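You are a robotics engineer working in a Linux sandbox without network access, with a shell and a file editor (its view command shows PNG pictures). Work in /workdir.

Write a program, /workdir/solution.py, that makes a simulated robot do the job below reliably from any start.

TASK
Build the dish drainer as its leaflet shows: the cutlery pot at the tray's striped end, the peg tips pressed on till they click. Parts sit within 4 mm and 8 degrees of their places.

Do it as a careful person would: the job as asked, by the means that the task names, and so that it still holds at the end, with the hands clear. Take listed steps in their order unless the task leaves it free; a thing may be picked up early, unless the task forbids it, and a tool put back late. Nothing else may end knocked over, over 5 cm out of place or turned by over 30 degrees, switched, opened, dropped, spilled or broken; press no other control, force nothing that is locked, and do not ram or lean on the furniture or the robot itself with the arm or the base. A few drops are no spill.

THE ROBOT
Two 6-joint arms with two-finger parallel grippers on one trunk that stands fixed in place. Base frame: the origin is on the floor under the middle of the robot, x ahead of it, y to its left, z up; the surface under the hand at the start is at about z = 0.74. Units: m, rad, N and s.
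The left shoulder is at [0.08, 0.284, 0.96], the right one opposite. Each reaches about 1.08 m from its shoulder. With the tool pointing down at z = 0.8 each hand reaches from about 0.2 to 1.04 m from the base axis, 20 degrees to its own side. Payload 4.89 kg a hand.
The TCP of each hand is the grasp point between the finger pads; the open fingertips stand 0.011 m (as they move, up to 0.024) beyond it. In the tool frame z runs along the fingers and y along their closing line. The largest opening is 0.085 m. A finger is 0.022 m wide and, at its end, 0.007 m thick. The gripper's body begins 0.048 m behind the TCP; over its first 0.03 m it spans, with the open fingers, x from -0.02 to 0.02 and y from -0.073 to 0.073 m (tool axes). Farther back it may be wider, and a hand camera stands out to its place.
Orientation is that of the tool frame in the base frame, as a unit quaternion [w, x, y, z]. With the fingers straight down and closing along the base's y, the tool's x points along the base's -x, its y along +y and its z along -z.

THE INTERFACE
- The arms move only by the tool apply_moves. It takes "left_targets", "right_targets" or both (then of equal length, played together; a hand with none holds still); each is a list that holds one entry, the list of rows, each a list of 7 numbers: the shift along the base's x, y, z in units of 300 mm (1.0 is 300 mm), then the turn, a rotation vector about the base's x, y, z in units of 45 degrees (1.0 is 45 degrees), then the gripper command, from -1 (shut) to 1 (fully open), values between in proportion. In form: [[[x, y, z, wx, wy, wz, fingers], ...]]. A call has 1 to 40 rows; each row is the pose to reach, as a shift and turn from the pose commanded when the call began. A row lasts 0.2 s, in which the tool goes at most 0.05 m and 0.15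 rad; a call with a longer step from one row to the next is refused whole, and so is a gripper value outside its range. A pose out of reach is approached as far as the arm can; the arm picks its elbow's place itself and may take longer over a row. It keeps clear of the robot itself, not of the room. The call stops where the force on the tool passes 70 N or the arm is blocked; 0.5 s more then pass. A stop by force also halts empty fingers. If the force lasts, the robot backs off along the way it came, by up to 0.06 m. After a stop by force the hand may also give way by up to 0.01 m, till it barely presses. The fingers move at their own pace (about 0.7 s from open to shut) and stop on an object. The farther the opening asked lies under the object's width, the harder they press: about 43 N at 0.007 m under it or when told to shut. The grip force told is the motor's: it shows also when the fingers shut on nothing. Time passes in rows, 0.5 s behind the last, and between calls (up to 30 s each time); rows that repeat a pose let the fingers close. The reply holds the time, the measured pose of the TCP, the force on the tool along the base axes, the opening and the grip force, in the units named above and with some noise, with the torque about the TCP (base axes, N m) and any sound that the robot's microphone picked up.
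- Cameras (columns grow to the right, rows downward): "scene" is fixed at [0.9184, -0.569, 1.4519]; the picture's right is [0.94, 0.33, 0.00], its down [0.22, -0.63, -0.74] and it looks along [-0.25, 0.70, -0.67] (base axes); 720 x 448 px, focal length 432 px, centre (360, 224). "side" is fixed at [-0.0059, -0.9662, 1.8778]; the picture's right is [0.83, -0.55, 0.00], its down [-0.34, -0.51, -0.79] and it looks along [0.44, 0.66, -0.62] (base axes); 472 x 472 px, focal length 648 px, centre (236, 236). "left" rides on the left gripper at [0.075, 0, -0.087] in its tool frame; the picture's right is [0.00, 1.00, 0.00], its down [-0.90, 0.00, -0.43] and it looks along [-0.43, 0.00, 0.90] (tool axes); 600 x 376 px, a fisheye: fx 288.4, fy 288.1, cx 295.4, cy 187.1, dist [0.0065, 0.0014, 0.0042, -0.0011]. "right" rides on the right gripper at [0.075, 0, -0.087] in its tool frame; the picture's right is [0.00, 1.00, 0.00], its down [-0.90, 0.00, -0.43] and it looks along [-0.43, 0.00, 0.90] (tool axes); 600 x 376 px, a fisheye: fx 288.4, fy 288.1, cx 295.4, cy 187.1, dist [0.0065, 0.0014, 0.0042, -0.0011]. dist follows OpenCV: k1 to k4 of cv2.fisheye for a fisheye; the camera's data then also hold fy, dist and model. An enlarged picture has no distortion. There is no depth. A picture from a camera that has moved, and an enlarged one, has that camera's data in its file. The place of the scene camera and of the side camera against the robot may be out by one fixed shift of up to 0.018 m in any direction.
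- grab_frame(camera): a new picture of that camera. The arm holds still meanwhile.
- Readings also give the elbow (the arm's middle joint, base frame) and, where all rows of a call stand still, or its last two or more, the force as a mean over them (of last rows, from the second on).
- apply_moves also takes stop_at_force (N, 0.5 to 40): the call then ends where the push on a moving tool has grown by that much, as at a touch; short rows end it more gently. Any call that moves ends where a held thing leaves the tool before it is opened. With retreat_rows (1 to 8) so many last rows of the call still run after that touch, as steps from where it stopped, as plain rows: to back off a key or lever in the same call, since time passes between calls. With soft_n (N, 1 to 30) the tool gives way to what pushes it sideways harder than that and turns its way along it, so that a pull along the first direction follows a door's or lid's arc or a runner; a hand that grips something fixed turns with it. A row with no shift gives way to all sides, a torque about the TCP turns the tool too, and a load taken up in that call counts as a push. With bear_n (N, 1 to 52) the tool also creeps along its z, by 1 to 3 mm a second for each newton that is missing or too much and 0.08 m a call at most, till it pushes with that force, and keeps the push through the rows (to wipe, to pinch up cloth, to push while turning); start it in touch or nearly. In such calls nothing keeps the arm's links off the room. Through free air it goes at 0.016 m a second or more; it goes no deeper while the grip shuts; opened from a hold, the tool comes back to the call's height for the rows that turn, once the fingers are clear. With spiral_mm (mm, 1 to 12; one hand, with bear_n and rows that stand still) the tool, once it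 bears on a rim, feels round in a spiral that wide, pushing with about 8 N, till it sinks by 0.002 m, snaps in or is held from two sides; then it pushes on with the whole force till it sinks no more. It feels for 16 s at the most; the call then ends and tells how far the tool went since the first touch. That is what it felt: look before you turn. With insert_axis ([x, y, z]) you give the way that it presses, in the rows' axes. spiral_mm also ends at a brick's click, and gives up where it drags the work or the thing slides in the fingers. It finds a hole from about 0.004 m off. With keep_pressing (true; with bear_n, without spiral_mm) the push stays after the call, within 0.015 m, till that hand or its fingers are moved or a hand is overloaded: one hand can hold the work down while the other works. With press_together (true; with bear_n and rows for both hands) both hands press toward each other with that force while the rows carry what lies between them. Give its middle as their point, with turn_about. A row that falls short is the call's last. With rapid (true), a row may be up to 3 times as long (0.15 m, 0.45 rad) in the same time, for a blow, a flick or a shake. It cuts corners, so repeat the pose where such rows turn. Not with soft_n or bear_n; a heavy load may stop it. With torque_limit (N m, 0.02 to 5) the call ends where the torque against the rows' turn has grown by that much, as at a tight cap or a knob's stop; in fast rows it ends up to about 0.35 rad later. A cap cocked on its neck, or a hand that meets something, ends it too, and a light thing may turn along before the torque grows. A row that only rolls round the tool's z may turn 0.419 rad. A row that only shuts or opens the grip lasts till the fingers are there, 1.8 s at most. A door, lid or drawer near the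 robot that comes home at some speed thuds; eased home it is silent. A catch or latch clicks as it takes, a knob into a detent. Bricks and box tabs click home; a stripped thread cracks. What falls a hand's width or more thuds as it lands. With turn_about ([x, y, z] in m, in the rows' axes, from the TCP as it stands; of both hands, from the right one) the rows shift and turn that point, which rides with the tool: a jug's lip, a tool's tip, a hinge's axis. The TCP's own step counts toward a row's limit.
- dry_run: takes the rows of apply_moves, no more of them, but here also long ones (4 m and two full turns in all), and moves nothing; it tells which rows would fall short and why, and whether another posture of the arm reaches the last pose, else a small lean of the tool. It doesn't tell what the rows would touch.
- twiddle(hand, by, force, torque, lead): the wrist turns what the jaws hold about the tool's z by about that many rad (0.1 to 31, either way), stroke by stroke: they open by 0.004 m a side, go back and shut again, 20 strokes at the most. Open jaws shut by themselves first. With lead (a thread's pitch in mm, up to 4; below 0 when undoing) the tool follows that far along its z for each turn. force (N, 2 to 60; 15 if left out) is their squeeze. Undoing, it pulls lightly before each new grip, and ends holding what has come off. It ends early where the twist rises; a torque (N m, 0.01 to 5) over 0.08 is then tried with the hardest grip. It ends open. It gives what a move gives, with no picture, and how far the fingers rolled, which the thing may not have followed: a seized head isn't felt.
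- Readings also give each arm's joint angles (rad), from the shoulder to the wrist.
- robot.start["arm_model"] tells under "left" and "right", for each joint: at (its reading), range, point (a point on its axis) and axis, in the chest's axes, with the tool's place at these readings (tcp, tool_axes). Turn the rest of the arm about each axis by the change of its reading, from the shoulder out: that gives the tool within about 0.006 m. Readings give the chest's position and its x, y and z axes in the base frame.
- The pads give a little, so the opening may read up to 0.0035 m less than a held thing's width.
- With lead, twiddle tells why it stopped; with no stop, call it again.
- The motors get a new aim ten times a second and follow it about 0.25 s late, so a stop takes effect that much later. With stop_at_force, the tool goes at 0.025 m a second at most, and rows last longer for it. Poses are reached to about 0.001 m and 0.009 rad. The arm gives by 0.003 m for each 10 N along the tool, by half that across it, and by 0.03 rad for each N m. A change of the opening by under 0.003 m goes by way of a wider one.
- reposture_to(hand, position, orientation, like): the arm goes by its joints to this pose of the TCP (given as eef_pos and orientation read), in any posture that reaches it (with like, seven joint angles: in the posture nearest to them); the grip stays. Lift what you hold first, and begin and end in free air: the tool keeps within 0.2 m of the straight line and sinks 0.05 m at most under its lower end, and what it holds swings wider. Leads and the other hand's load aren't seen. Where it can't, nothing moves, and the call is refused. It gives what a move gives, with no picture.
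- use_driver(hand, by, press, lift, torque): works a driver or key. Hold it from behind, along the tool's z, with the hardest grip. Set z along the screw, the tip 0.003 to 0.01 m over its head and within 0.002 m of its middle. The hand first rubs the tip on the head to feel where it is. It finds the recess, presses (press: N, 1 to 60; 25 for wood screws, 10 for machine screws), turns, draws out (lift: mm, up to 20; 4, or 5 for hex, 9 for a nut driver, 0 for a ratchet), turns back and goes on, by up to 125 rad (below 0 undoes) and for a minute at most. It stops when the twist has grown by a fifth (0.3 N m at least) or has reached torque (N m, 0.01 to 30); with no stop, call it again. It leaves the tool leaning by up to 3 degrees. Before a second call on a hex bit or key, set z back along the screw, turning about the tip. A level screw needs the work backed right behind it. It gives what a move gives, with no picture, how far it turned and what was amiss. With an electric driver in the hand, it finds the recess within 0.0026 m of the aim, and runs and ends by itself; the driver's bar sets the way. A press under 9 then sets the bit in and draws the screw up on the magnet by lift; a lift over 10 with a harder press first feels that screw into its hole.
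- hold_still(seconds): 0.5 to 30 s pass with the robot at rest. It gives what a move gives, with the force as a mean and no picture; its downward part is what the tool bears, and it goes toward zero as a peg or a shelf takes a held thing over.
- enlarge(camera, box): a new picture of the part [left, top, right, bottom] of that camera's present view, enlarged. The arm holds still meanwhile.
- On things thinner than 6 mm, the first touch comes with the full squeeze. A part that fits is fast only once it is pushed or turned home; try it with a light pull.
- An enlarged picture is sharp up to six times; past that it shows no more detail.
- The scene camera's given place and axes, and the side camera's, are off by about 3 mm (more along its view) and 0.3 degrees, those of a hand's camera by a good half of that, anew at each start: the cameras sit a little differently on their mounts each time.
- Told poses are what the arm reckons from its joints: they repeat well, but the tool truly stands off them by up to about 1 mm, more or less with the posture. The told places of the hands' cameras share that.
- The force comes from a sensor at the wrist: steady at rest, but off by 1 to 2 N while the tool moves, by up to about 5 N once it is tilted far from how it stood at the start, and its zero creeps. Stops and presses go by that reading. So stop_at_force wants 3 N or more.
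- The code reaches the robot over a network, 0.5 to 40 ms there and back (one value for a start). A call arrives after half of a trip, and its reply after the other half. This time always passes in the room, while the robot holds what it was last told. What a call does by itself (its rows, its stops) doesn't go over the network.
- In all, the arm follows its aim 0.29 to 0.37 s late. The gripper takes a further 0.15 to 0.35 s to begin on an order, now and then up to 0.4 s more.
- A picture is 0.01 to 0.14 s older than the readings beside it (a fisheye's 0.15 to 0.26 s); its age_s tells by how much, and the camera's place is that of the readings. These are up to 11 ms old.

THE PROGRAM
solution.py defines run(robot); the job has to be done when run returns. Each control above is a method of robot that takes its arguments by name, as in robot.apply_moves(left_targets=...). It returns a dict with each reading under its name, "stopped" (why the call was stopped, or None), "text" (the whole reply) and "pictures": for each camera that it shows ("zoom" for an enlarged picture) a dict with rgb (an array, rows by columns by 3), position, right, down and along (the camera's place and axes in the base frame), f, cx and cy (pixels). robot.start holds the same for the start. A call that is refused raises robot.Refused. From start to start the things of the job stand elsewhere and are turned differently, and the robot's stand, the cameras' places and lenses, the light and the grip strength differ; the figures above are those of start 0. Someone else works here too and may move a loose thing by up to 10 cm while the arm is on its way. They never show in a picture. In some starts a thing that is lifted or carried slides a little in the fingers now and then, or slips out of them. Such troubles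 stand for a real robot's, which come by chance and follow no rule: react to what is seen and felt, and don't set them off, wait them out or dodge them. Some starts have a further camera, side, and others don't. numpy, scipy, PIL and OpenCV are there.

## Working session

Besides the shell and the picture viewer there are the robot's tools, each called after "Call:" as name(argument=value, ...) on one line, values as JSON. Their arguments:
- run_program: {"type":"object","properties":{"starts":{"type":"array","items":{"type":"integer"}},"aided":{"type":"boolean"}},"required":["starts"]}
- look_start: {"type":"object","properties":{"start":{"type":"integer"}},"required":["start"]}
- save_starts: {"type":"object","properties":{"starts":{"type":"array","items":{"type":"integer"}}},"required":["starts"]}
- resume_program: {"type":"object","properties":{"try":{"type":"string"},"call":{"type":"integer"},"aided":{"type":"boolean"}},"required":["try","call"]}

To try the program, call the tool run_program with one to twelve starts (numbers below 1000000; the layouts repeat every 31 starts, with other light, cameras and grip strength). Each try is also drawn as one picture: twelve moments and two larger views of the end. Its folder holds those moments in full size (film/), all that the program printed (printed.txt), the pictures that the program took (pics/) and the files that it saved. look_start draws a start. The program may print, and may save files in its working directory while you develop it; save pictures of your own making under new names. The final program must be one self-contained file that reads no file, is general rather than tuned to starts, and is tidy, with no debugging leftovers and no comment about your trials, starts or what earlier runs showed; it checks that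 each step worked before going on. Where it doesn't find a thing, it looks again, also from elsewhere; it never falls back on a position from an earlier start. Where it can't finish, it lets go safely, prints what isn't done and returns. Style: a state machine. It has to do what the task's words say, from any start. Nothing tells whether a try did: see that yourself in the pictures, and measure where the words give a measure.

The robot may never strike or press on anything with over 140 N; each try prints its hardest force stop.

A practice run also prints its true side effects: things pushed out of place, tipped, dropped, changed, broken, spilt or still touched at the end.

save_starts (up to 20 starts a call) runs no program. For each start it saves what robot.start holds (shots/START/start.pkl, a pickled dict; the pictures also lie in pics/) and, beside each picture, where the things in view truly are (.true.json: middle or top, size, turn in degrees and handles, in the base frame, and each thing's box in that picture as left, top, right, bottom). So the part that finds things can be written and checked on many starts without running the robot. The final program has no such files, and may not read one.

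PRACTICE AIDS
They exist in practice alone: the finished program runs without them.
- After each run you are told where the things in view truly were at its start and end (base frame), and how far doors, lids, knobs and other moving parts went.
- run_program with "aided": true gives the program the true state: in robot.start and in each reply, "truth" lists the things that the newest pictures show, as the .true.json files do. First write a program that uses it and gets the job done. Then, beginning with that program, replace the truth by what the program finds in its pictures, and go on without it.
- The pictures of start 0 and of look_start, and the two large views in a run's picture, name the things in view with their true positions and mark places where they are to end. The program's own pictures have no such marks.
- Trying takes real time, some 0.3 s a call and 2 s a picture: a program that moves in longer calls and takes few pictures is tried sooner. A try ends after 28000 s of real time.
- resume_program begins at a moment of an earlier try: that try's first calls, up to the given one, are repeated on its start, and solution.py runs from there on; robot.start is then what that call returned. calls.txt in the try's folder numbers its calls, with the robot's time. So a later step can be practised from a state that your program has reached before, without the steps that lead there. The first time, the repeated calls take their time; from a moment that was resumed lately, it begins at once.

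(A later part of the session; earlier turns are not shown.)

```bash
cd /workdir; cat src/40_arms.py src/50_room.py
```

```text
# ------------------------------------------------------------------------------------ the arms

SHOULDER = np.array([0.06, 0.42, 0.96])
UPPER_ARM, FOREARM, WRIST_OFFSET, WRIST_LINK, TOOL_LENGTH = 0.425, 0.392, 0.134, 0.1, 0.242
FULL_STRETCH, ARM_RADIUS, WIDE_OPEN = 0.805, 0.075, 0.085


class Setback(Exception):
    """A step has not worked out."""


class Posture:
    """How an arm stands for a tool frame, or for each of a stack; the right mirrors the left."""

    def __init__(self, side, tools, spare):
        mirror = np.array([1, side, 1])
        place, x, z = (tools[..., :3, i] * mirror for i in (3, 0, 2))
        wrist = place - TOOL_LENGTH * z - SHOULDER
        offset = WRIST_OFFSET / np.maximum(norm(wrist[..., :2], axis=-1), WRIST_OFFSET)
        pan = np.arctan2(wrist[..., 1], wrist[..., 0]) + np.arcsin(offset)
        outward = np.stack([np.cos(pan), np.sin(pan), 0 * pan], -1)
        sideways = np.cross(Z, outward)
        link = unit(np.cross(z, sideways))
        end = wrist - WRIST_LINK * link + WRIST_OFFSET * sideways
        self.stretch = norm(end, axis=-1)
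        bend = np.arccos(np.clip((self.stretch ** 2 - UPPER_ARM ** 2 - FOREARM ** 2) / (2 * UPPER_ARM * FOREARM), -1, 1))
        lean = (np.arctan2(dot(end, outward), end[..., 2])
                - np.arctan2(FOREARM * np.sin(bend), UPPER_ARM + FOREARM * np.cos(bend)))
        pitch = lean + bend + np.arctan2(link[..., 2], dot(link, outward))
        elbow = UPPER_ARM * (np.sin(lean)[..., None] * outward + np.cos(lean)[..., None] * Z)
        self.roll = np.arctan2(dot(np.cross(link, x), z), -dot(link, x))
        self.outward = outward * mirror
        self.leftmost = (side * (np.stack([elbow, end, wrist])[..., 1] + SHOULDER[1])).max(0) + ARM_RADIUS
        self.possible = ((self.stretch < FULL_STRETCH + 0.008 * (1 - spare)) & (self.stretch > 0.2) & (offset < 0.55)
                         & (abs(self.roll) < 3.0 - 0.1 * spare) & (abs(dot(z, sideways)) < 0.93 - 0.05 * spare)
                         & (abs(pitch - 2.2) < 1.5 - 0.1 * spare) & (z[..., 2] < -0.35 - 0.1 * spare))


def downward(place, pitch=0.0):
    """A tool frame with the fingers down, or pitched ahead, and the camera on the robot's side."""
    return pose(place, np.multiply.outer(np.pi - pitch, Y))


def in_steps(frames, step):
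    """The way from the first frame through the others, in steps of limited shift and turn."""
    way = []
    for start, end in zip(frames, frames[1:]):
        shift, turn = end[:3, 3] - start[:3, 3], turn_between(start, end)
        n = int(max(norm(shift), 0.32 * norm(turn)) / step) + 1
        way += [shifted(turned(start, turn * k / n, start[:3, 3]), shift * k / n) for k in range(1, n + 1)]
    return np.array(way)


class Hand:
    """An arm with its gripper and camera, and the part that it holds."""

    def __init__(self, robot, name, side):
        self.robot, self.name, self.side = robot, name, side
        self.opening = WIDE_OPEN
        self.load = self.hold = self.held_width = None
        self.clicked = False
        self.note(robot.start)
        self.lens = robot.grab_frame(camera=name)["pictures"][name]
        self.mount = inv(self.tool) @ camera_frame(self.lens)

    def note(self, reply):
        w, x, y, z = reply[self.name + "_orientation"]
        self.tool = pose(reply[self.name + "_eef_pos"], Rotation.from_quat([x, y, z, w]).as_rotvec())
        self.width, self.stopped, self.text = reply[self.name + "_grip_width"], reply.get("stopped"), reply.get("text", "")
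        self.clicked |= bool(re.search("heard.*(snap|click)", self.text))
        if self.load:
            self.load.frame = self.tool @ self.hold

    @property
    def shape(self):
        return hand_shape(round(max(self.width, self.opening), 3))

    @property
    def bodies(self):
        """The gripper and its load, in the tool frame."""
        return [Body(self.shape, np.eye(4))] + ([Body(self.load.shape, self.hold)] if self.load else [])

    @property
    def corners(self):
        return np.vstack([apply(body.frame, body.shape.corners) for body in self.bodies])

    @property
    def dropped(self):
        return self.load is not None and self.width < 0.55 * self.held_width

    def posture(self, tools, spare=1):
        return Posture(self.side, tools, spare)

    def play(self, tools, **options):
        """Go through the tool frames, a row for each. Tell whether the last one was reached."""
        for chunk in (tools[first:first + 22] for first in range(0, len(tools), 22)):
            rows = [np.r_[(tool - self.tool)[:3, 3] / 0.3, turn_between(self.tool, tool) / (45 * DEG),
                          2 * self.opening / WIDE_OPEN - 1].tolist() for tool in chunk]
            self.note(self.robot.apply_moves(**{self.name + "_targets": [rows]}, **options))
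            if self.dropped:
                raise Setback("the %s has slipped out of the fingers" % self.load.shape.name)
            if self.stopped or ("out of reach" in self.text and norm((chunk[-1] - self.tool)[:3, 3]) > 5 * MM):
                return False
        return True

    def follow(self, *tools, step=0.044):
        if not self.play([*in_steps([self.tool, *tools], step), *[tools[-1]] * 3]):
            raise Setback("the %s arm was stopped: %s" % (self.name, self.stopped or "out of reach"))

    def feel_to(self, tool, force, step=4 * MM):
        """Go slowly to a tool frame. Tell whether nothing pushed back with this force on the way."""
        return self.play(in_steps([self.tool, tool], step), stop_at_force=force)

    def press_down(self, force):
        self.play([self.tool] * 4, bear_n=force, insert_axis=[0, 0, -1])

    def height_over(self, tool):
        return self.tool[2, 3] - tool[2, 3]

    def open_to(self, opening):
        self.opening, self.load = min(opening, WIDE_OPEN), None
        self.play([self.tool] * 4)

    def carries(self, part):
        """From now on the part, where it is, goes with the hand."""
        self.load, self.hold, self.held_width = part, inv(self.tool) @ part.frame, self.width

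    def let_go(self, room=FINGER_ROOM):
        """Open the fingers by so many mm, if they are shut, and draw them back."""
        self.open_to(self.opening or self.width + room * MM)
        self.play(in_steps([self.tool, *[self.tool @ pose(-STANDOFF * Z)] * 4], 0.02))

    def sweep(self, goal):
        """Tool frames from here to the goal, in which the wrist rolls the way its range allows."""
        start = self.tool
        tilt = unit(np.cross(start[:3, 2], goal[:3, 2])) * angle(start[:3, 2], goal[:3, 2])
        shift, (first, last) = (goal - start)[:3, 3], self.posture(np.array([start, goal])).roll
        turn = max(abs(last - first), norm(turn_between(start, goal)))
        share = np.linspace(0, 1, int(max(norm(shift) / 0.036, turn / 0.11)) + 2)
        frames = pose(start[:3, 3] + np.outer(share, shift), np.outer(share, tilt)) @ shifted(start, -start[:3, 3])
        excess = self.posture(frames).roll - (first + share * (last - first))
        return frames @ pose(turn=np.outer(self.side * excess, Z))

    def pixels(self, tool, points):
        return np.column_stack(project(self.lens, apply(inv(tool @ self.mount), points)))

    def sees(self, tool, points):
        """Which of the points the camera would see from a tool frame, past the fingers and the load."""
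        pixels, size = self.pixels(tool, points), np.array(self.lens["rgb"].shape[1::-1])
        local, eye = apply(inv(tool), points), self.mount[:3, 3]
        seen = (abs(pixels - size / 2) < size / 2 - 12).all(1)
        seen &= ~behind_boxes(local, eye, self.shape.boxes[:FINGER_BOXES], 1 * MM)
        if self.load:
            seen &= ~Body(self.load.shape, self.hold).hides(local, eye, 0)
        return seen

    def picture(self, points=None):
        """The whole picture, or the part of it round the points, enlarged."""
        if points is None:
            return self.robot.grab_frame(camera=self.name)["pictures"][self.name]
        size = np.array(self.lens["rgb"].shape[1::-1])
        pixels = np.clip(self.pixels(self.tool, points), 0, size)
        side = int(np.clip(np.ptp(pixels, axis=0).max() + 40, 110, size[1]))
        corner = np.clip((pixels.min(0) + pixels.max(0) - side) / 2, 0, size - side).astype(int)
        return self.robot.enlarge(camera=self.name, box=np.r_[corner, corner + side].tolist())["pictures"]["zoom"]

    def view(self, points=None):
        fingers = [apply(self.tool, box_points(box, 12 * MM)) for box in self.shape.boxes[:FINGER_BOXES]]
        return View(self.picture(points), self.tool @ self.mount, fingers)

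    def calibrate(self):
        """Learn from the finger pads in its picture how the camera truly sits on the hand."""
        corrections, eye = [], pose(self.mount[:3, 3])
        for opening in (0.04, 0.06, WIDE_OPEN):
            self.open_to(opening)
            pads = Body(pads_shape((opening + self.width) / 2), np.eye(4))
            views = [View(self.picture(apply(self.tool, pads.skin)), self.mount)]
            starts = pose([(x, y, 0) for x in span(3 * MM, 1.5 * MM) for y in span(3 * MM, 1.5 * MM)])
            found = best_fit(views, [pads], starts, looseness((5, 5, 5), (0.2, 0.2, 0.2)), axes=eye,
                             reaches=(2 * MM, 1 * MM, 0.7 * MM))
            if found.share > 0.65:
                corrections.append(np.r_[found.motion[:3, 3], turn_between(np.eye(4), found.motion)])
        if corrections:
            self.mount = inv(pose(*np.mean(corrections, 0).reshape(2, 3))) @ self.mount
        return bool(corrections)
# ------------------------------------------------------------------------- the room and the plans

Plan = namedtuple("Plan", "cost hand part grip pick hold goal")
STANDOFF, PINCH, EASY_REACH = 50 * MM, 8 * MM, 0.84
SKEWS = (0, -15, 15, -25, 25, -32, 32)
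PITCHES = (0, -10, 10, -20, 20, -30, 30, -38, 38, -45, 45, -52, 52)


def gap(shape, frame, cloud, enough=0.03):
    """How far a shape in this frame stays from a cloud of points, up to a distance that is enough."""
    local = apply(inv(frame), cloud)
    local = local[(abs(local - shape.centre) < shape.size / 2 + enough).all(1)]
    return min(enough, box_distance(local, shape.boxes).min()) if len(local) else enough


def closing_lines(part, grip):
    """The directions, all about level, along which the fingers can shut on a grip of a part."""
    if grip.axis is None:
        spine = part.frame[:3, 2]
        level = unit(np.cross(spine, Z if abs(spine[2]) < 0.98 else X))
        lines = Rotation.from_rotvec(np.outer(np.arange(24) * 15 * DEG, spine)).apply(level)
        return lines[abs(lines[:, 2]) < 0.2]
    line = rotate(part.frame, grip.axis)
    return [line, -line] if abs(line[2]) < 0.72 else []


def repeats(part, tools):
    """How often a part has been tried from about each of these tool frames."""
    return sum(norm((tools - tried) * (1, 1, 1, 30), axis=(-2, -1)) < 0.45 for tried in part.tried_picks)


def crowding(room):
    """The cost of having only so much room round the hand."""
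    return np.inf if room < 1.2 * MM else 4 * ramp(room, 9 * MM, 2 * MM) ** 2 + 5 * ramp(room, 2 * MM, 1.2 * MM)


class Room:
    """The table, the wall at its left end and the things on it."""

    def __init__(self):
        self.level, self.wall, self.front = 0.74, 0.52, None
        self.bodies, self.lost = [], []

    def group(self, body):
        return [body] + [rider for rider in self.bodies + self.lost if rider.base is body]

    def move(self, body, motion):
        for member in self.group(body):
            member.frame = motion @ member.frame

    def lower_to_table(self, body):
        self.move(body, pose((self.level - body.skin[:, 2].min()) * Z))

    def lose(self, body):
        body.base = None
        for member in self.group(body):
            self.bodies.remove(member)
            self.lost.append(member)

    def regain(self, body, frame):
        self.move(body, frame @ inv(body.frame))
        for member in self.group(body):
            self.lost.remove(member)
            self.bodies.append(member)

    def taken(self, body):
        """Whether a body would reach into one of the known ones."""
        return any(min(other.distance(body.skin).min(), body.distance(other.skin).min()) < -5 * MM
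                   for other in self.bodies if other.shape is not LEAFLET)

    def places(self, near=None):
        """Points all over the table, or only those near a point."""
        places = grid(np.array([self.front + 0.42, self.wall - 0.62, self.level]), 0.42, 0.62, 4 * MM)
        return places if near is None else places[norm((places - near)[:, :2], axis=1) < 0.25]

    def all(self, shape):
        return [body for body in self.bodies if body.shape is shape]

    def cloud(self, *ignored):
        return np.vstack([np.zeros((0, 3)), *(body.skin for body in self.bodies + self.lost if body not in ignored)])

    def relief(self, *ignored):
        """A function that tells the height of the table, or of what stands on it, under points."""
        def cells(points):
            return np.clip(points[..., :2] / MM + (0.5, 800.5), 0, 1599).astype(np.int32)
        heights = np.full((1600, 1600), self.level, np.float32)
        boxes = [box for body in self.bodies if body not in ignored
                 for box in apply(body.frame, body.shape.corners).reshape(-1, 8, 3)]
        for box in sorted(boxes, key=lambda box: box[:, 2].max()):
            cv2.fillConvexPoly(heights, cv2.convexHull(cells(box)), box[:, 2].max())
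        return lambda points: heights.T[tuple(np.moveaxis(cells(points), -1, 0))]

    def leeway(self, body):
        """How far a body may be off from where it was seen."""
        if body.base:
            loosely = body.base.shape is BLOCK or body.shape is DIVIDER
            return IN_SOCKET if loosely else IN_HOLE if body.shape.slender else IN_SEAT
        return ON_TABLE if body.frame[2, 2] > 0.9995 and body.frame[2, 3] < self.level + 2.5 * MM else TUMBLED

    def hand_gap(self, shape, tool, cloud):
        """The room that a hand has at a tool frame and on its way there along the fingers."""
        wall = self.wall - apply(tool, shape.skin)[:, 1].max()
        return min(wall, *(gap(shape, tool @ pose(-back * Z), cloud, 0.01) for back in (0, 0.02, STANDOFF)))

    def reachable(self, hand, shape, tools, lift):
        """Whether a hand gets to each of the tool frames, back from it and up from it."""
        fine = apply(tools, shape.corners)[..., 2].min(1) > self.level + 1 * MM
        for nearby in (tools, tools @ pose(-STANDOFF * Z), shifted(tools, lift * Z)):
            posture = hand.posture(nearby)
            fine &= posture.possible & (posture.leftmost < self.wall)
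        return fine

    def picks(self, part, grip, rough, relief):
        """Tool frames for a grip of a part, how each then holds it, and their costs.

        Rough ones also meet the part askew or off its middle; it squares itself as the fingers shut.
        """
        skews, pitches = np.array(list(itertools.product(SKEWS if rough else [0], PITCHES))).T * DEG
        leans = pose(turn=np.outer(pitches, Y)) @ pose((PINCH - fingertip(grip.width)) * Z)
        tools = centred = squared = np.zeros((0, 4, 4))
        costs = np.zeros(0)
        for line, play in itertools.product(closing_lines(part, grip), (0, 0.5, 1, 1) if rough else [0]):
            down = unit(line * line[2] - Z)
            upright = axes_pose(apply(part.frame, grip.centre), np.cross(line, down), line, down)
            aside, ahead, twist = DICE.uniform(-play, play, (3, len(leans)))
            on_pads = leans @ pose(np.outer(ahead, 6 * MM * X))
            askew = upright @ pose(turn=np.outer(skews, X) + np.outer(twist, 12 * DEG * Z)) @ on_pads
            tools = np.concatenate([tools, askew @ pose(np.outer(aside, 5 * MM * Y))])
            centred, squared = np.concatenate([centred, askew]), np.concatenate([squared, upright @ on_pads])
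            costs = np.r_[costs, grip.cost + 20 * abs(skews) + 6 * abs(pitches) + 2 * play]
        fingertips = np.vstack([hand_shape(width).corners for width in (grip.width, grip.opening)])
        fingertips = apply(tools, fingertips[fingertips[:, 2] > 0])
        rise = np.maximum(0, (relief(fingertips) - fingertips[..., 2]).max(1) + 1.5 * MM)
        costs[rise > 13 * MM] = np.inf
        rise = pose(np.outer(rise, Z)) if len(rise) else np.eye(4)
        pad = np.array([(x, grip.width / 2 - 1.5 * MM, fingertip(grip.width) - back)
                        for x in span(8.5 * MM, 8.5 * MM) for back in (0.5 * MM, PINCH)])
        for side in (-1, 1):
            touches = apply(inv(part.frame) @ rise @ centred, pad * (1, side, 1)) - part.shape.centre
            short = (abs(touches) - part.shape.size / 2).max(2).min(1)
            costs += np.maximum(0, short) / min(0.02 * part.shape.size.min(), 0.5 * MM)
        return rise @ tools, inv(rise @ squared) @ part.frame, costs

    def plan(self, hands, part, goals, rough=False, lift=0.03, limit=25):
        """The cheapest way for one of the hands to take a part to one of the goal frames, if any."""
        around_pick, around_goal, relief = self.cloud(part), self.cloud(*self.group(part)), self.relief(part)
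        bulk = part.shape.skin * (Z if part.shape.round else 1)
        goals, likes = (np.array(column) for column in zip(*itertools.product(goals, part.shape.symmetries)))
        ends, best = goals @ inv(likes), None
        for (rank, hand), grip in itertools.product(enumerate(hands), part.shape.grips):
            if 3 * rank + grip.cost > limit:
                continue
            shape, shutting = hand_shape(grip.opening), hand_shape(grip.width + 3 * MM)
            picks, holds, costs = self.picks(part, grip, rough, relief)
            costs += 3 * rank + 2.5 * repeats(part, picks) + 0.15 * abs(hand.posture(picks).roll)
            costs[~self.reachable(hand, shape, picks, 0.03)] = np.inf
            for i in np.argsort(costs):
                if costs[i] > limit:
                    break
                cost = costs[i] + crowding(self.hand_gap(shape, picks[i], around_pick))
                if cost > limit or min(gap(shape, picks[i], part.skin), gap(shutting, inv(holds[i]), bulk)) < 0.5 * MM:
                    continue
                places = ends @ inv(holds[i])
                totals = cost + 0.15 * abs(hand.posture(places).roll) + 3 * angle(places[:, :3, 2], -Z)
                totals[~self.reachable(hand, shutting, places, lift)] = np.inf
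                for k in np.argsort(totals):
                    if totals[k] > limit:
                        break
                    total = totals[k] + crowding(self.hand_gap(shape, places[k], around_goal))
                    if total < limit:
                        best = Plan(total, hand, part, grip, picks[i], holds[i] @ likes[k], goals[k])
                        limit = total - 0.1
        return best

    def on_free_spot(self, part, hand, rests):
        """The frames in which a part is just over a free spot, in one of these ways and at any heading."""
        turns = pose(self.free_spot(part, hand) + 4 * MM * Z, np.outer(np.arange(12) * 30 * DEG, Z))
        return np.concatenate([turns @ part.shape.set_down(rest) for rest in rests])

    def relay(self, hands, part, seat):
        """A plan to lay a part down so that it can go to its seat from there."""
        now, handy = part.frame, []
        for part.frame in self.on_free_spot(part, hands[0], part.shape.safe_rests[:1]):
            if self.plan(hands, part, seat.goals, lift=seat.entry + 0.03, limit=11 if part.shape.slender else 4):
                handy.append(part.frame)
        part.frame = now
        return self.plan(hands, part, handy, rough=True) if handy else None

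    def turn_over(self, hands, part):
        """A plan to lay a part down in the open, as nearly upright as it can be in one go."""
        for rest in sorted(part.shape.safe_rests + part.shape.brinks, key=lambda rest: -rest[2, 2]):
            goals = [goal for goal in self.on_free_spot(part, hands[0], [rest]) if gap(part.shape, goal, part.skin) > 0
                     or all(norm(turn_between(part.frame @ like, goal)) > 50 * DEG for like in part.shape.symmetries)]
            plan = goals and self.plan(hands, part, goals, rough=True)
            if plan:
                return plan
        return None

    def drag(self, hand, part):
        """A plan to slide or topple a hemmed-in divider into the open, under the shut fingers."""
        cloud, relief, shape = self.cloud(part), self.relief(part), hand_shape(0)
        now, heights = gap(part.shape, part.frame, cloud), part.skin[:, 2]
        if part.shape is not DIVIDER or part.base or now > 0.015:
            return None

        def gain(way):
            points = apply(way, part.centre + 0.8 * (part.skin - part.centre))
            buried = np.maximum(0, relief(points) - points[..., 2] - 2 * MM).mean(1)
            return (gap(part.shape, way[-1] @ part.frame, cloud) - now - 0.1 * norm(way[-1, :3, 3])
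                    - 30 * (buried.max() - buried[0]) + DICE.uniform(0, 2 * MM * len(part.tried_picks)))

        ways = [pose(np.outer(np.linspace(0, 1, 12), shift)) for shift in grid(np.zeros(3), 0.14, 0.14, 0.01)]
        gains = [gain(way) for way in ways]
        flat = abs(part.frame[2, 1]) > 0.8
        top = part.centre + 2 * MM * Z if flat else part.skin[heights > heights.max() - 5 * MM].mean(0)
        touches = [pose(top, heading * Z) @ downward(0 * Z, pitch * DEG) @ pose(-fingertip(0) * Z)
                   for pitch in (0, 15, -15, 30, -30) for heading in sorted(span(np.pi, 15 * DEG), key=abs)]
        touches = [tool for tool in touches if not repeats(part, tool) and self.hand_gap(shape, tool, cloud) > 2 * MM]
        for way in (ways[i] for i in np.argsort(gains)[::-1] if gains[i] > 3 * MM):
            for tool in touches:
                if (self.reachable(hand, shape, way @ tool, 0.03).all()
                        and all(self.hand_gap(shape, step, cloud) > 2 * MM for step in way @ tool)):
                    return Plan(0, hand, part, Grip(None, None, 0, 0, 0), tool, None, way[-1] @ part.frame)
        return None

    def can_place(self, hand, goal, lift):
        """Whether a hand can bring its load, as it holds it, to a goal frame."""
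        shape, tool = hand_shape(round(min(hand.width + FINGER_ROOM * MM, WIDE_OPEN), 3)), goal @ inv(hand.hold)
        posture = hand.posture(shifted(tool, np.outer([0, lift], Z)), spare=0)
        return posture.possible.all() and self.hand_gap(shape, tool, self.cloud(hand.load)) > -2 * MM

    def unloading(self, hand):
        """A frame on a free spot in which a hand can put down its load as it holds it."""
        part = hand.load
        goals = self.on_free_spot(part, hand, part.shape.safe_rests)
        goals = goals[self.reachable(hand, hand.shape, goals @ inv(hand.hold), 0.03)]
        as_it_hangs = self.on_free_spot(part, hand, [part.frame])[0]
        return min(goals, key=lambda goal: norm(turn_between(part.frame, goal)), default=as_it_hangs)

    def clearance(self, hand):
        """A function that tells how much room a hand and its load have at a tool frame."""
        cloud, moving, corners = self.cloud(hand.load), hand.bodies, hand.corners
        return lambda tool: min(apply(tool, corners)[:, 2].min() - self.level,
                                *(gap(body.shape, tool @ body.frame, cloud) for body in moving))

    def route(self, hand, goal):
        """The lowest free way for a hand and its load: up, across and down to the goal."""
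        start, sweep, room_at, corners = hand.tool, hand.sweep(goal), self.clearance(hand), hand.corners

        def drawn_in(tools):
            tools = tools.copy()
            from_ends = np.minimum(*(norm(tools[:, :3, 3] - end[:3, 3], axis=1) for end in (start, goal)))
            for _ in range(3):
                posture = hand.posture(tools)
                leftmost = np.maximum(posture.leftmost, apply(tools, corners)[..., 1].max(1))
                tools[:, 1, 3] -= np.maximum(0, leftmost + 0.02 - self.wall) * ramp(from_ends, 0.01, 0.12)
                tools[:, :3, 3] -= posture.outward * np.maximum(0, posture.stretch - FULL_STRETCH)[:, None]
            return tools

        at_start, at_goal = (min(room_at(end), 5 * MM) - 2 * MM for end in (start, goal))
        for level in sweep[:, 2, 3].min() + np.arange(0, 0.4, 0.015):
            across = sweep.copy()
            across[:, 2, 3] = np.maximum(across[:, 2, 3], level)
            up, across, down = (drawn_in(leg) for leg in (in_steps([start, across[0]], 0.03), across,
                                                          in_steps([across[-1], across[-1], goal], 0.03)))
            if (all(room_at(tool) > 0.02 for tool in in_steps([across[0], *across], 0.022))
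                    and all(room_at(tool) > at_start for tool in up) and all(room_at(tool) > at_goal for tool in down)):
                return [*up, *across, *down]
        raise Setback("the %s hand has no free way" % hand.name)

    def viewpoint(self, hand, tool, points):
        """The free tool frame near this one, and not under it, that shows most of the points."""
        offsets = np.array(list(itertools.product(span(0.08, 0.02), span(0.08, 0.02), np.arange(0, 0.13, 0.015))))
        tools, room_at = shifted(tool, offsets), self.clearance(hand)
        posture = hand.posture(tools)
        merit = np.array([hand.sees(frame, points).mean() for frame in tools]) - norm(offsets * (2, 2, 1), axis=1)
        if hand.load and hand.load.shape.round:
            foot = apply(hand.hold, 6 * MM * np.array([X, Y, -X, -Y]))
            behind = foot + unit(foot - hand.mount[:3, 3])
            for body in self.bodies:
                if body.base and body.shape.colour == hand.load.shape.colour:
                    merit -= [0.2 * body.hides(apply(frame, behind), apply(frame, hand.mount[:3, 3]), 2 * MM).mean()
                              for frame in tools]
        for i in np.argsort(-merit):
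            if posture.possible[i] and posture.leftmost[i] < self.wall and room_at(tools[i]) > 8 * MM:
                return tools[i]
        return tool

    def lookout(self, hand, point, offset, marks):
        """The free tool frame that faces a point from near this offset from it, and shows the marks."""
        wanted = np.r_[point[:2], self.level] + offset
        places = grid(wanted, 0.42, 0.42, 0.03)
        places = places[np.argsort(norm(places - wanted, axis=1))]
        tools = downward(places, np.clip(np.arctan2(point[0] - places[:, 0], offset[2]) - 0.2, 0, 0.7))
        posture, room_at = hand.posture(tools), self.clearance(hand)

        def cost(tool):
            hidden = np.any([body.hides(marks, apply(tool, hand.mount[:3, 3]), 0) for body in self.bodies], 0)
            return norm(tool[:3, 3] - wanted) + 0.25 * np.sum(hidden | ~hand.sees(tool, marks)) / max(len(marks), 1)

        tools = tools[posture.possible & (posture.leftmost < self.wall - 0.02)]
        free = list(itertools.islice((tool for tool in tools if room_at(tool) > 0.025), 100))
        if not free:
            raise Setback("the %s hand finds no place to look from" % hand.name)
        return min(free, key=cost)

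    def free_spot(self, part, hand):
        """A place on the table, handy for a hand, where a part can lie turned any way."""
        cloud, radius = self.cloud(part)[::3, :2], norm(part.shape.size) / 2
        spots = np.array([(x, y, self.level) for x in np.arange(self.front + 0.08, 0.9, 0.02)
                          for y in np.arange(-0.26, self.wall - 0.19, 0.02)])
        space = np.array([norm(cloud - spot[:2], axis=1).min() for spot in spots]) - radius
        far = np.maximum(0, norm((spots - SHOULDER * (1, hand.side, 1))[:, :2], axis=1) - 0.75)
        return spots[np.argmin(far + 0.1 * norm(spots - part.centre, axis=1) - 3 * np.minimum(space, 0.04))]

    def tray_shift(self, assembly, places):
        """The free shift of the tray that best brings each hand's places within its easy reach."""
        tray, cloud = assembly[0], self.cloud(*assembly)
        shifts = np.array([(x, y, 0) for x in np.arange(-0.36, 0.041, 0.02) for y in span(0.2, 0.01)])
        costs = 0.15 * norm(shifts, axis=1) + 0.015 * (norm(shifts, axis=1) > MM)
        for hand in {hand for hand, _ in places}:
            points = np.array([place for worker, place in places if worker is hand])
            reach = norm((points + shifts[:, None] - SHOULDER * (1, hand.side, 1))[..., :2], axis=2)
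            costs += np.maximum(0, reach.max(1) - EASY_REACH)
        corners, now = apply(tray.frame, TRAY.corners), gap(TRAY, tray.frame, cloud) - 1 * MM
        for shift in shifts[np.argsort(costs)]:
            if norm(shift) < MM:
                break
            way = in_steps([tray.frame, shifted(tray.frame, shift)], 0.015)
            if (corners[:, 0].min() + shift[0] > self.front + 0.01 and gap(TRAY, way[-1], cloud) > min(now, 0.028)
                    and all(gap(TRAY, frame, cloud) > min(now, 0.015) for frame in way)):
                return shift
        return None
```

```bash
cd /workdir; cat src/60_finding.py src/90_debug.py
```

```text
# ------------------------------------------------------------------------------ finding things

RECOGNISED, CERTAIN = 0.6, 0.85
FAR_TO_NEAR = (6 * MM, 3 * MM, 1.5 * MM, 1 * MM)


def table_edge(views, start, along, outward):
    """The first point, going outward from the start, on a long straight edge of the table, or None."""
    edge = Shape("table edge")
    edge.line(-along / MM, along / MM, Z, Z, 5)
    edge.box((-1, 1), (-1, 1), (-3, -1))
    places = start + np.outer(np.arange(0, 0.42, 2 * MM), outward)
    scores = edge_scores(views, Body(edge, np.eye(4)), pose(places), 2 * MM)
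    first = np.argmax(scores > 0.72 * scores.max())
    return places[first + scores[first:first + 4].argmax()] if scores.max() > 0.3 else None


def find_surroundings(room, views):
    """Find the wall, the table's front edge and the leaflets. Tell whether the first two showed."""
    wall = table_edge(views, np.array([0.76, 0.48, room.level]), 0.3 * X, Y)
    front = table_edge(views, np.array([0.6, 0.05, room.level]), 0.45 * Y, -X)
    if wall is None or front is None:
        return False
    room.wall, room.front = wall[1], front[0]
    board = Body(LEAFLET, np.eye(4))
    places = grid(np.array([room.front + 0.62, -0.2, room.level]), 0.1, 0.6, 0.012)
    frames = np.vstack([pose(places, turn * Z) for turn in span(12 * DEG, 3 * DEG)])
    scores = edge_scores([view for view in views if view.eye[0] > 0.45], board, frames, 9 * MM)
    while scores.max() > 0.35:
        frame = frames[scores.argmax()]
        room.bodies.append(board.moved(frame))
        scores[abs(frames[:, 1, 3] - frame[1, 3]) < LEAFLET.size[1]] = 0
    return True


def settled(relief, body, motions):
    """The motions, each with the tilt and the rise by which a body comes to rest on the relief."""
    low, high = body.skin.min(0), body.skin.max(0)
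    inset = np.minimum((high - low) / 2, 5 * MM) * (1, 1, 0)
    sole = box_points(np.array([low + inset, np.r_[high[:2], low[2]] - inset]), 8 * MM)
    sole = np.unique(sole, axis=0)
    pitch, roll = (Y, X) if (high - low) @ (X - Y) > 0 else (X, Y)
    slopes = np.arcsin(np.minimum(np.array([5, 10, 16, 24, 32, 42, 54, 66]) * MM / max(high - low), 0.9))
    tilts = [0 * Z, *np.outer(np.r_[slopes, -slopes], pitch), *np.outer([0.2, -0.2, 0.45, -0.45], roll)]
    tilts = np.array([turned(np.eye(4), tilt, body.centre) for tilt in tilts])
    rested = []
    for chunk in np.array_split(motions, len(motions) // 2000 + 1):
        soles = (apply(chunk, apply(tilt, sole)) for tilt in tilts)
        rises = np.array([(relief(points) - points[..., 2]).max(1) for points in soles])
        best = (rises + 1.5 * MM * (np.arange(len(tilts)) > 0)[:, None]).argmin(0)
        rested.append(pose(np.outer(np.choose(best, rises), Z)) @ chunk @ tilts[best])
    return np.concatenate(rested)


def merits(views, body, motions, tolerance):
    """For each motion of a body, how well it suits the colours and the edges of the pictures."""
    marks = apply(motions, apply(body.frame, body.shape.coloured))
    return 0.5 * colour_at(views, marks, body.shape.colour, [0]).mean(1) + edge_scores(views, body, motions, tolerance)


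def best_motions(views, body, motions, count):
    """The motions of most merit, all unlike."""
    if not len(motions):
        return []
    scores, ends, chosen = merits(views, body, motions, 3.2 * MM), apply(motions, body.skin[[0, -1]]), []
    while len(chosen) < count and scores.max() > 0.45:
        best = scores.argmax()
        chosen.append(motions[best])
        scores[norm(ends - ends[best], axis=2).max(1) < 14 * MM] = 0
    return chosen


def colour_round(views, shape, centres):
    """How much of a part's colour shows just beyond its reach from each centre."""
    ring = rotate(pose(turn=np.outer(np.arange(8) * 45 * DEG, Z)), 0.65 * norm(shape.size) * X)
    return colour_at(views, centres[:, None] + ring, shape.colour, [0]).mean(1)


def standing_frames(room, views, shape, places):
    """Likely frames of a part that stands upright on the table."""
    body = Body(shape, np.eye(4))
    return best_motions(views, body, coloured_motions(views, body, places, [0], room.bodies), 10)


def lying_frames(room, views, shape, places):
    """Likely frames of a part that lies on any of its faces, on the table or on other things."""
    frames, relief = [], room.relief()
    for body in (Body(shape, rest) for rest in shape.rests):
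        motions = coloured_motions(views, body, places, np.arange(0, 0.06, 0.012), room.bodies)
        if len(motions):
            frames += [motion @ body.frame for motion in best_motions(views, body, settled(relief, body, motions), 24)]
    return frames


def coloured_spots(room, views, shape, places):
    """The free points over these places at which several views show a patch of a part's colour."""
    spots = np.vstack([places[::3] + height * Z for height in np.arange(0, 0.15, 5 * MM)])
    spots = spots[colour_at(views, spots, shape.colour, [0], 0) > 0.6]
    spots = spots[sum(colour_at([view], spots, shape.colour, [0], 0) for view in views) > 1.5]
    spots = spots[colour_round(views, shape, spots) < 0.55]
    for other in room.bodies:
        spots = spots[other.distance(spots) > 0.04 * (other.shape is LEAFLET)]
    return spots


def propped_frames(room, views, shape, places):
    """Likely frames of a part that leans or hangs at any angle, by a random search that closes in."""
    spots, frames = coloured_spots(room, views, shape, places), []
    for body in [Body(shape, rest) for rest in shape.rests if len(spots)]:
        def ranked(motions, tolerance):
            lowest = apply(motions @ body.frame, shape.corners)[..., 2].min(1)
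            merit = sum(merits([view], body, motions, tolerance) for view in views)
            return motions[np.argsort(2 * ramp(room.level - lowest, tolerance, 0.03) - merit)]

        pool = (pose(DICE.choice(spots, 80000), np.outer(DICE.uniform(-np.pi, np.pi, 80000), Z))
                @ pose(turn=DICE.normal(0, 0.7, (80000, 3)) * (1, 1, 0)) @ pose(-body.centre))
        pool = ranked(pool, 7 * MM)[:3000]
        for _ in range(6):
            near = norm(apply(pool - pool[0], body.centre[None])[:, 0], axis=1) < 0.04
            motions, pool = pool[near], pool[~near | near.all()]
            for spread in (6 * MM, 5 * MM, 4 * MM, 3 * MM, 2 * MM):
                shifts, turns = DICE.normal(0, spread / 2, (2, 3000, 3))
                jolts = pose(body.centre + shifts, 4 * turns / norm(shape.size)) @ pose(-body.centre)
                motions = ranked(DICE.choice(motions[:60], 3000) @ jolts, spread)
            frames += list(motions[[0, 20]] @ body.frame)
    return frames


def sightings(room, views, body, frames, loose):
    """The frames near these, the likeliest first, in which a lost body shows with all that rides on it."""
    fits = [best_fit(views, room.group(body), [frame @ inv(body.frame)], loose, room.bodies,
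                     reaches=(6 * MM, 3 * MM, 2 * MM)) for frame in frames]
    fits = [found for found in fits if found.share > (0.9 if room.taken(body.moved(found.motion)) else RECOGNISED)]
    return [found.motion @ body.frame for found in sorted(fits, key=lambda found: 8 / found.seen - found.share)]


def look_alikes(body):
    """The motions that turn a loose part, where it lies, into ways of lying that look much the same."""
    frames = [body.frame @ body.shape.flip(axis) for axis in (X, Y, Z) if len(body.shape.rests) > 1]
    if body.shape is TIP:
        ways = [(0, 0), (180, 0), *((90, heading) for heading in range(0, 360, 30))]
        frames += [pose(body.centre, heading * DEG * Z) @ pose(turn=tilt * DEG * Y) @ pose(-TIP.centre)
                   for tilt, heading in ways]
    return [frame @ inv(body.frame) for frame in [body.frame, *frames]]


def beyond_doubt(views, bodies, motion, others):
    """Whether edges and colour show the bodies after a motion, granting each view a small error."""
    others = [other for other in others if other not in bodies]
    bodies = [body.moved(motion) for body in bodies]
    fits = [fit([view], bodies, BETWEEN_VIEWS, others, reaches=(1.5 * MM, 1 * MM)) for view in views]
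    body = bodies[0]
    if any(other.shape is body.shape and norm(other.centre - body.centre) < 0.015 for other in others):
        return False
    whole = sum(len(outline(body, view.eye)[0]) for view in views)
    share = sum(found.share * found.seen for found in fits) / max(sum(found.seen for found in fits) + 5, whole / 5)
    colour = colour_at(views, apply(body.frame, body.shape.coloured), body.shape.colour, [0]).mean()
    return share + 0.25 * max(0, colour - colour_round(views, body.shape, body.centre[None])[0]) > CERTAIN


def track(room, views, bodies, loose, axes=None):
    """Fit bodies that are about where they were. Return the fit, or None if they do not show."""
    axes = pose(bodies[0].centre) if axes is None else axes
    shape, frame, half_turn = bodies[0].shape, bodies[0].frame, []
    if (shape is RAIL and loose is ON_TABLE) or (shape is TIP and (loose is ON_TABLE or loose is TUMBLED)):
        half_turn = [frame @ shape.flip(Z if shape is RAIL else X) @ inv(frame)]
    found = best_fit(views, bodies, [np.eye(4), *half_turn], loose, room.bodies, axes=axes,
                     reaches=(2 * MM, 1.5 * MM, 1 * MM))
    nudges = [size * loose * way for way in np.eye(6) if loose @ way > (2 * DEG if way[3:].any() else 3 * MM)
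              for size in (-0.5, 0.5, -1, 1, -2, 2)]
    for good_enough, tries in ((0.92, [np.zeros(6)]), (0.75, nudges)):
        if found.share < good_enough:
            starts = [axes @ pose(nudge[:3], nudge[3:]) @ inv(axes) for nudge in tries] + half_turn
            other = best_fit(views, bodies, starts, loose, room.bodies, axes=axes, reaches=FAR_TO_NEAR)
            if other.share > found.share + 0.05 and other.share * other.seen > 0.9 * found.share * found.seen:
                found = other
    return found if found.share > RECOGNISED else None


def tell_ends(room, views, divider):
    """Turn the frame of a loose divider end for end if its corners show it to lie that way."""
    def misfit(view, corner):
        others = [other for other in room.bodies if other is not divider]
        corner = corner.moved(fit([view], [corner], BETWEEN_VIEWS, others, reaches=(1.5 * MM, 1 * MM)).motion)
        edges = visible_edges(view, [corner], others)
        if len(edges[0]) < 25:
            return np.nan
        offsets, strengths = nearby_edges(view, *edges, 1 * MM)
        return np.where(strengths > 0.4, abs(offsets), 1).min(1).clip(0, 0.6 * MM).mean()

    other_way = divider.frame @ DIVIDER.flip(Y)
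    gains = [misfit(view, Body(corner, divider.frame)) - misfit(view, Body(opposite, other_way))
             for view in views for corner, opposite in zip(DIVIDER_CORNERS, DIVIDER_CORNERS[::-1])]
    if np.nansum(gains) > 0.05 * MM:
        divider.frame = other_way


def gone(room, views, body):
    """Whether near pictures show the place where a body was, and not the body."""
    views = [view for view in views if norm(body.centre - view.eye) < 0.42]
    whole = sum(len(outline(body, view.eye)[0]) for view in views)
    found = fit(views, [body], room.leeway(body), room.bodies, reaches=(5 * MM, 3 * MM, 2 * MM))
    return found.seen > 0.5 * whole and found.share < 0.5
# ======================================================================== DEBUG (dev builds only)
import sys, pickle, time, traceback, builtins
np.set_printoptions(precision=1, suppress=True, linewidth=200)
_LOG = open("log.txt", "w"); _N = [0]; _J = []; _OUT = []
def log(*a): builtins.print(*a, file=_LOG, flush=True)
def print(*a): log("PRINT", *a); _OUT.append(" ".join(map(str, a))[:110])
def _show(f): return "%s r%s" % (f[:3, 3] * 1000, Rotation.from_matrix(f[:3, :3]).as_euler("ZYX") / DEG)
def _overlay(view, bodies, others):
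    im = view.lens["rgb"][:, :, ::-1].copy()
    p, a, c = visible_edges(view, bodies, others)
    if len(p):
        o, s = nearby_edges(view, p, a, c, 1 * MM); ok = ((abs(o) < 0.25 * MM + view.pixel_size(p)[:, None]) & (s > 0.4)).any(1)
        for u, v, k in zip(*view.pixels(p), ok): cv2.circle(im, (int(u * 16), int(v * 16)), 12, (255, 0, 0) if k else (0, 0, 255), -1, cv2.LINE_AA, 4)
    return im
def _pack(bs): return [(b.shape.name, b.frame.copy()) for b in bs]
_vi = View.__init__
def _view_init(self, picture, frame, covers=()):
    _vi(self, picture, frame, covers); _N[0] += 1; self.n = _N[0]
    pickle.dump(({k: (cv2.imencode(".png", v)[1] if k == "rgb" else v) for k, v in picture.items()}, frame, [np.float32(c) for c in covers]), open("v%03d.pkl" % self.n, "wb"))
View.__init__ = _view_init
_track = track; _T = []
def track(room, views, bodies, loose, *a, **k):
    r = _track(room, views, bodies, loose, *a, **k); b = bodies[0]
    _T.append(([v.n for v in views], _pack(bodies), _pack([o for o in room.bodies if o not in bodies]), loose, a, r and tuple(r), _J[0].robot.truth))
    pickle.dump(_T, open("tracks.pkl", "wb"))
    log("   track#%d v%d %s(%d)" % (len(_T) - 1, views[-1].n, b.shape.name, len(bodies)), r and "share %.2f n%d d%s t%s -> %s" % (r.share, r.seen, (b.moved(r.motion).centre - b.centre) * 1000, turn_between(np.eye(4), r.motion) / DEG, _show(r.motion @ b.frame)))
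    return r
_sightings = sightings; _S = []
def sightings(room, views, body, frames, loose):
    t = time.time(); r = _sightings(room, views, body, frames, loose)
    _S.append(([v.n for v in views], _pack(room.group(body)), _pack(room.bodies), (room.level, room.wall, room.front), len(views), loose is TUMBLED, r, _J[0].robot.truth)); pickle.dump(_S, open("sightings.pkl", "wb"))
    log("   find#%d v%d" % (len(_S) - 1, views[-1].n), body.shape.name, len(r), r and _show(r[0]), "%.1fs" % (time.time() - t)); return r
_gone = gone
def gone(room, views, body):
    vs = [view for view in views if norm(body.centre - view.eye) < 0.42]; whole = sum(len(outline(body, view.eye)[0]) for view in vs)
    f = fit(vs, [body], room.leeway(body), room.bodies, reaches=(5 * MM, 3 * MM, 2 * MM)); r = _gone(room, views, body)
    if r or len(views) > 1 or (f.seen > 0.5 * whole and f.share < 0.7): log("   gone v%d" % views[-1].n, body.shape.name, r, "%.2f %d/%d" % (f.share, f.seen, whole))
    return r
_best_fit = best_fit
def best_fit(views, bodies, starts, loose, others=(), **k):
    r = _best_fit(views, bodies, starts, loose, others, **k); who = sys._getframe(1).f_code.co_name
    if who in ("confirm", "locate_load"):
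        _T.append(([v.n for v in views], _pack(bodies), _pack([o for o in others if o not in bodies]), loose, (), tuple(r), _J[0].robot.truth)); pickle.dump(_T, open("tracks.pkl", "wb"))
        log("   %s#%d v%d %s starts %d share %.2f n%d" % (who, len(_T) - 1, views[-1].n, bodies[0].shape.name, len(starts), r.share, r.seen), _show(r.motion @ bodies[0].frame))
    if who == "calibrate": log("   calibrate %.2f" % r.share, _show(r.motion))
    return r
class _Robot:
    def __init__(s, r): s.r = r; s.start = r.start; s.Refused = r.Refused; s.n = 0; s.truth = None; s.t = {}
    def __getattr__(s, name):
        def call(**k):
            t = time.time(); o = getattr(s.r, name)(**k); s.n += 1; s.t[name] = s.t.get(name, 0) + time.time() - t
            if name != "apply_moves": s.truth = o.get("truth")
            if name == "apply_moves":
                h = "left" if "left_targets" in k else "right"
                extra = [l for l in o["text"].split("\n") if not l.startswith(("left_", "right_", "chest", "time", "left joints", "right joints"))]
                log("     c%d t%.0f %s n%d" % (s.n, o["time"], h[0], len(k[h + "_targets"][0])), " ".join("%s=%s" % (a[:6], b) for a, b in k.items() if "targets" not in a and "axis" not in a), np.array(o[h + "_eef_pos"]) * 1000, "F", np.array(o[h + "_ft_force"]), "w%.1f g%.0f" % (o[h + "_grip_width"] * 1000, o[h + "_gripper_force"]), *[e[:200] for e in extra])
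            return o
        return call
def _wrap(name):
    f = getattr(Job, name)
    def g(self):
        log(name.upper(), self.part.shape.name if self.part and name != "choose" else ""); t = time.time()
        r = f(self)
        if FORCE and (self.searches > 4 or (name == "choose" and self.seat.shape is SHORT_PEG)) and name not in ("withdraw", "report"): return self.withdraw
        if name == "choose" and r == self.approach:
            p = self.plan; log("   plan %s %s cost %.1f grip %s tilt %.0f %s %.1fs goal %s" % (self.part.shape.name, p.hand.name, p.cost, p.grip.width and p.grip.centre * 1000, angle(p.pick[:3, 2], -Z) / DEG, self.errand.__name__, time.time() - t, _show(p.goal)))
        if name == "survey": log("   room", self.room.level, self.room.wall, self.room.front, *[_show(b.frame) for b in self.room.all(LEAFLET)])
        if name in ("check",): log("   OFF", _show(inv(self.seat.frame) @ self.part.frame))
        return r
    g.__name__ = name; setattr(Job, name, g)
_names = list(Job.__dict__)
for _n in _names[_names.index("get_ready"):]:
    if not _n.startswith("_"): _wrap(_n)
FORCE = {"divider": [1, 1], "tip": [1, 0.6, 0.6]}
_play = Hand.play; _D = {}; _rng = []
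def _forced(self, tools, **k):
    n = self.load.shape.name if self.load else None
    if n in FORCE and not k:
        if not _rng: _rng.append(np.random.default_rng(int(abs(sum(self.robot.start["left_eef_pos"])) * 1e5) + int(self.lens["rgb"].mean() * 1000)))
        if n not in _D: _D[n] = int(_rng[0].integers(5, 30)) if _rng[0].random() < (FORCE[n] or [0]).pop(0) else 10 ** 9
        if _D[n] < len(tools):
            i = _D.pop(n); w = 2 * min(self.width + 0.012, 0.085) / WIDE_OPEN - 1; tools = [*tools[:i + 3], *[tools[min(i + 2, len(tools) - 1)]] * 2]
            rows = [np.r_[(t - self.tool)[:3, 3] / 0.3, turn_between(self.tool, t) / (45 * DEG), -1 if a < i else w].tolist() for a, t in enumerate(tools)]
            self.note(self.robot.apply_moves(**{self.name + "_targets": [rows]})); print("FORCED", n, i)
            return _play(self, [self.tool] * 5)
        _D[n] -= len(tools) - 3
    return _play(self, tools, **k)
Hand.play = _forced
def run(robot):
    t = time.time(); j = Job(_Robot(robot)); _J.append(j)
    try: j.run()
    except Exception: log(traceback.format_exc()); _OUT.append(traceback.format_exc()[-500:])
    builtins.print("\n".join([o[11:80] if o.startswith("Setback") else o[:50] for o in dict.fromkeys(_OUT) if "is built" not in o and "slipped" not in o][:7])); builtins.print("seated", sum(bool(s.part) for s in j.seats), "calls", j.robot.n, "%.0fs" % (time.time() - t), {k[:4]: round(v) for k, v in j.robot.t.items()})
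```

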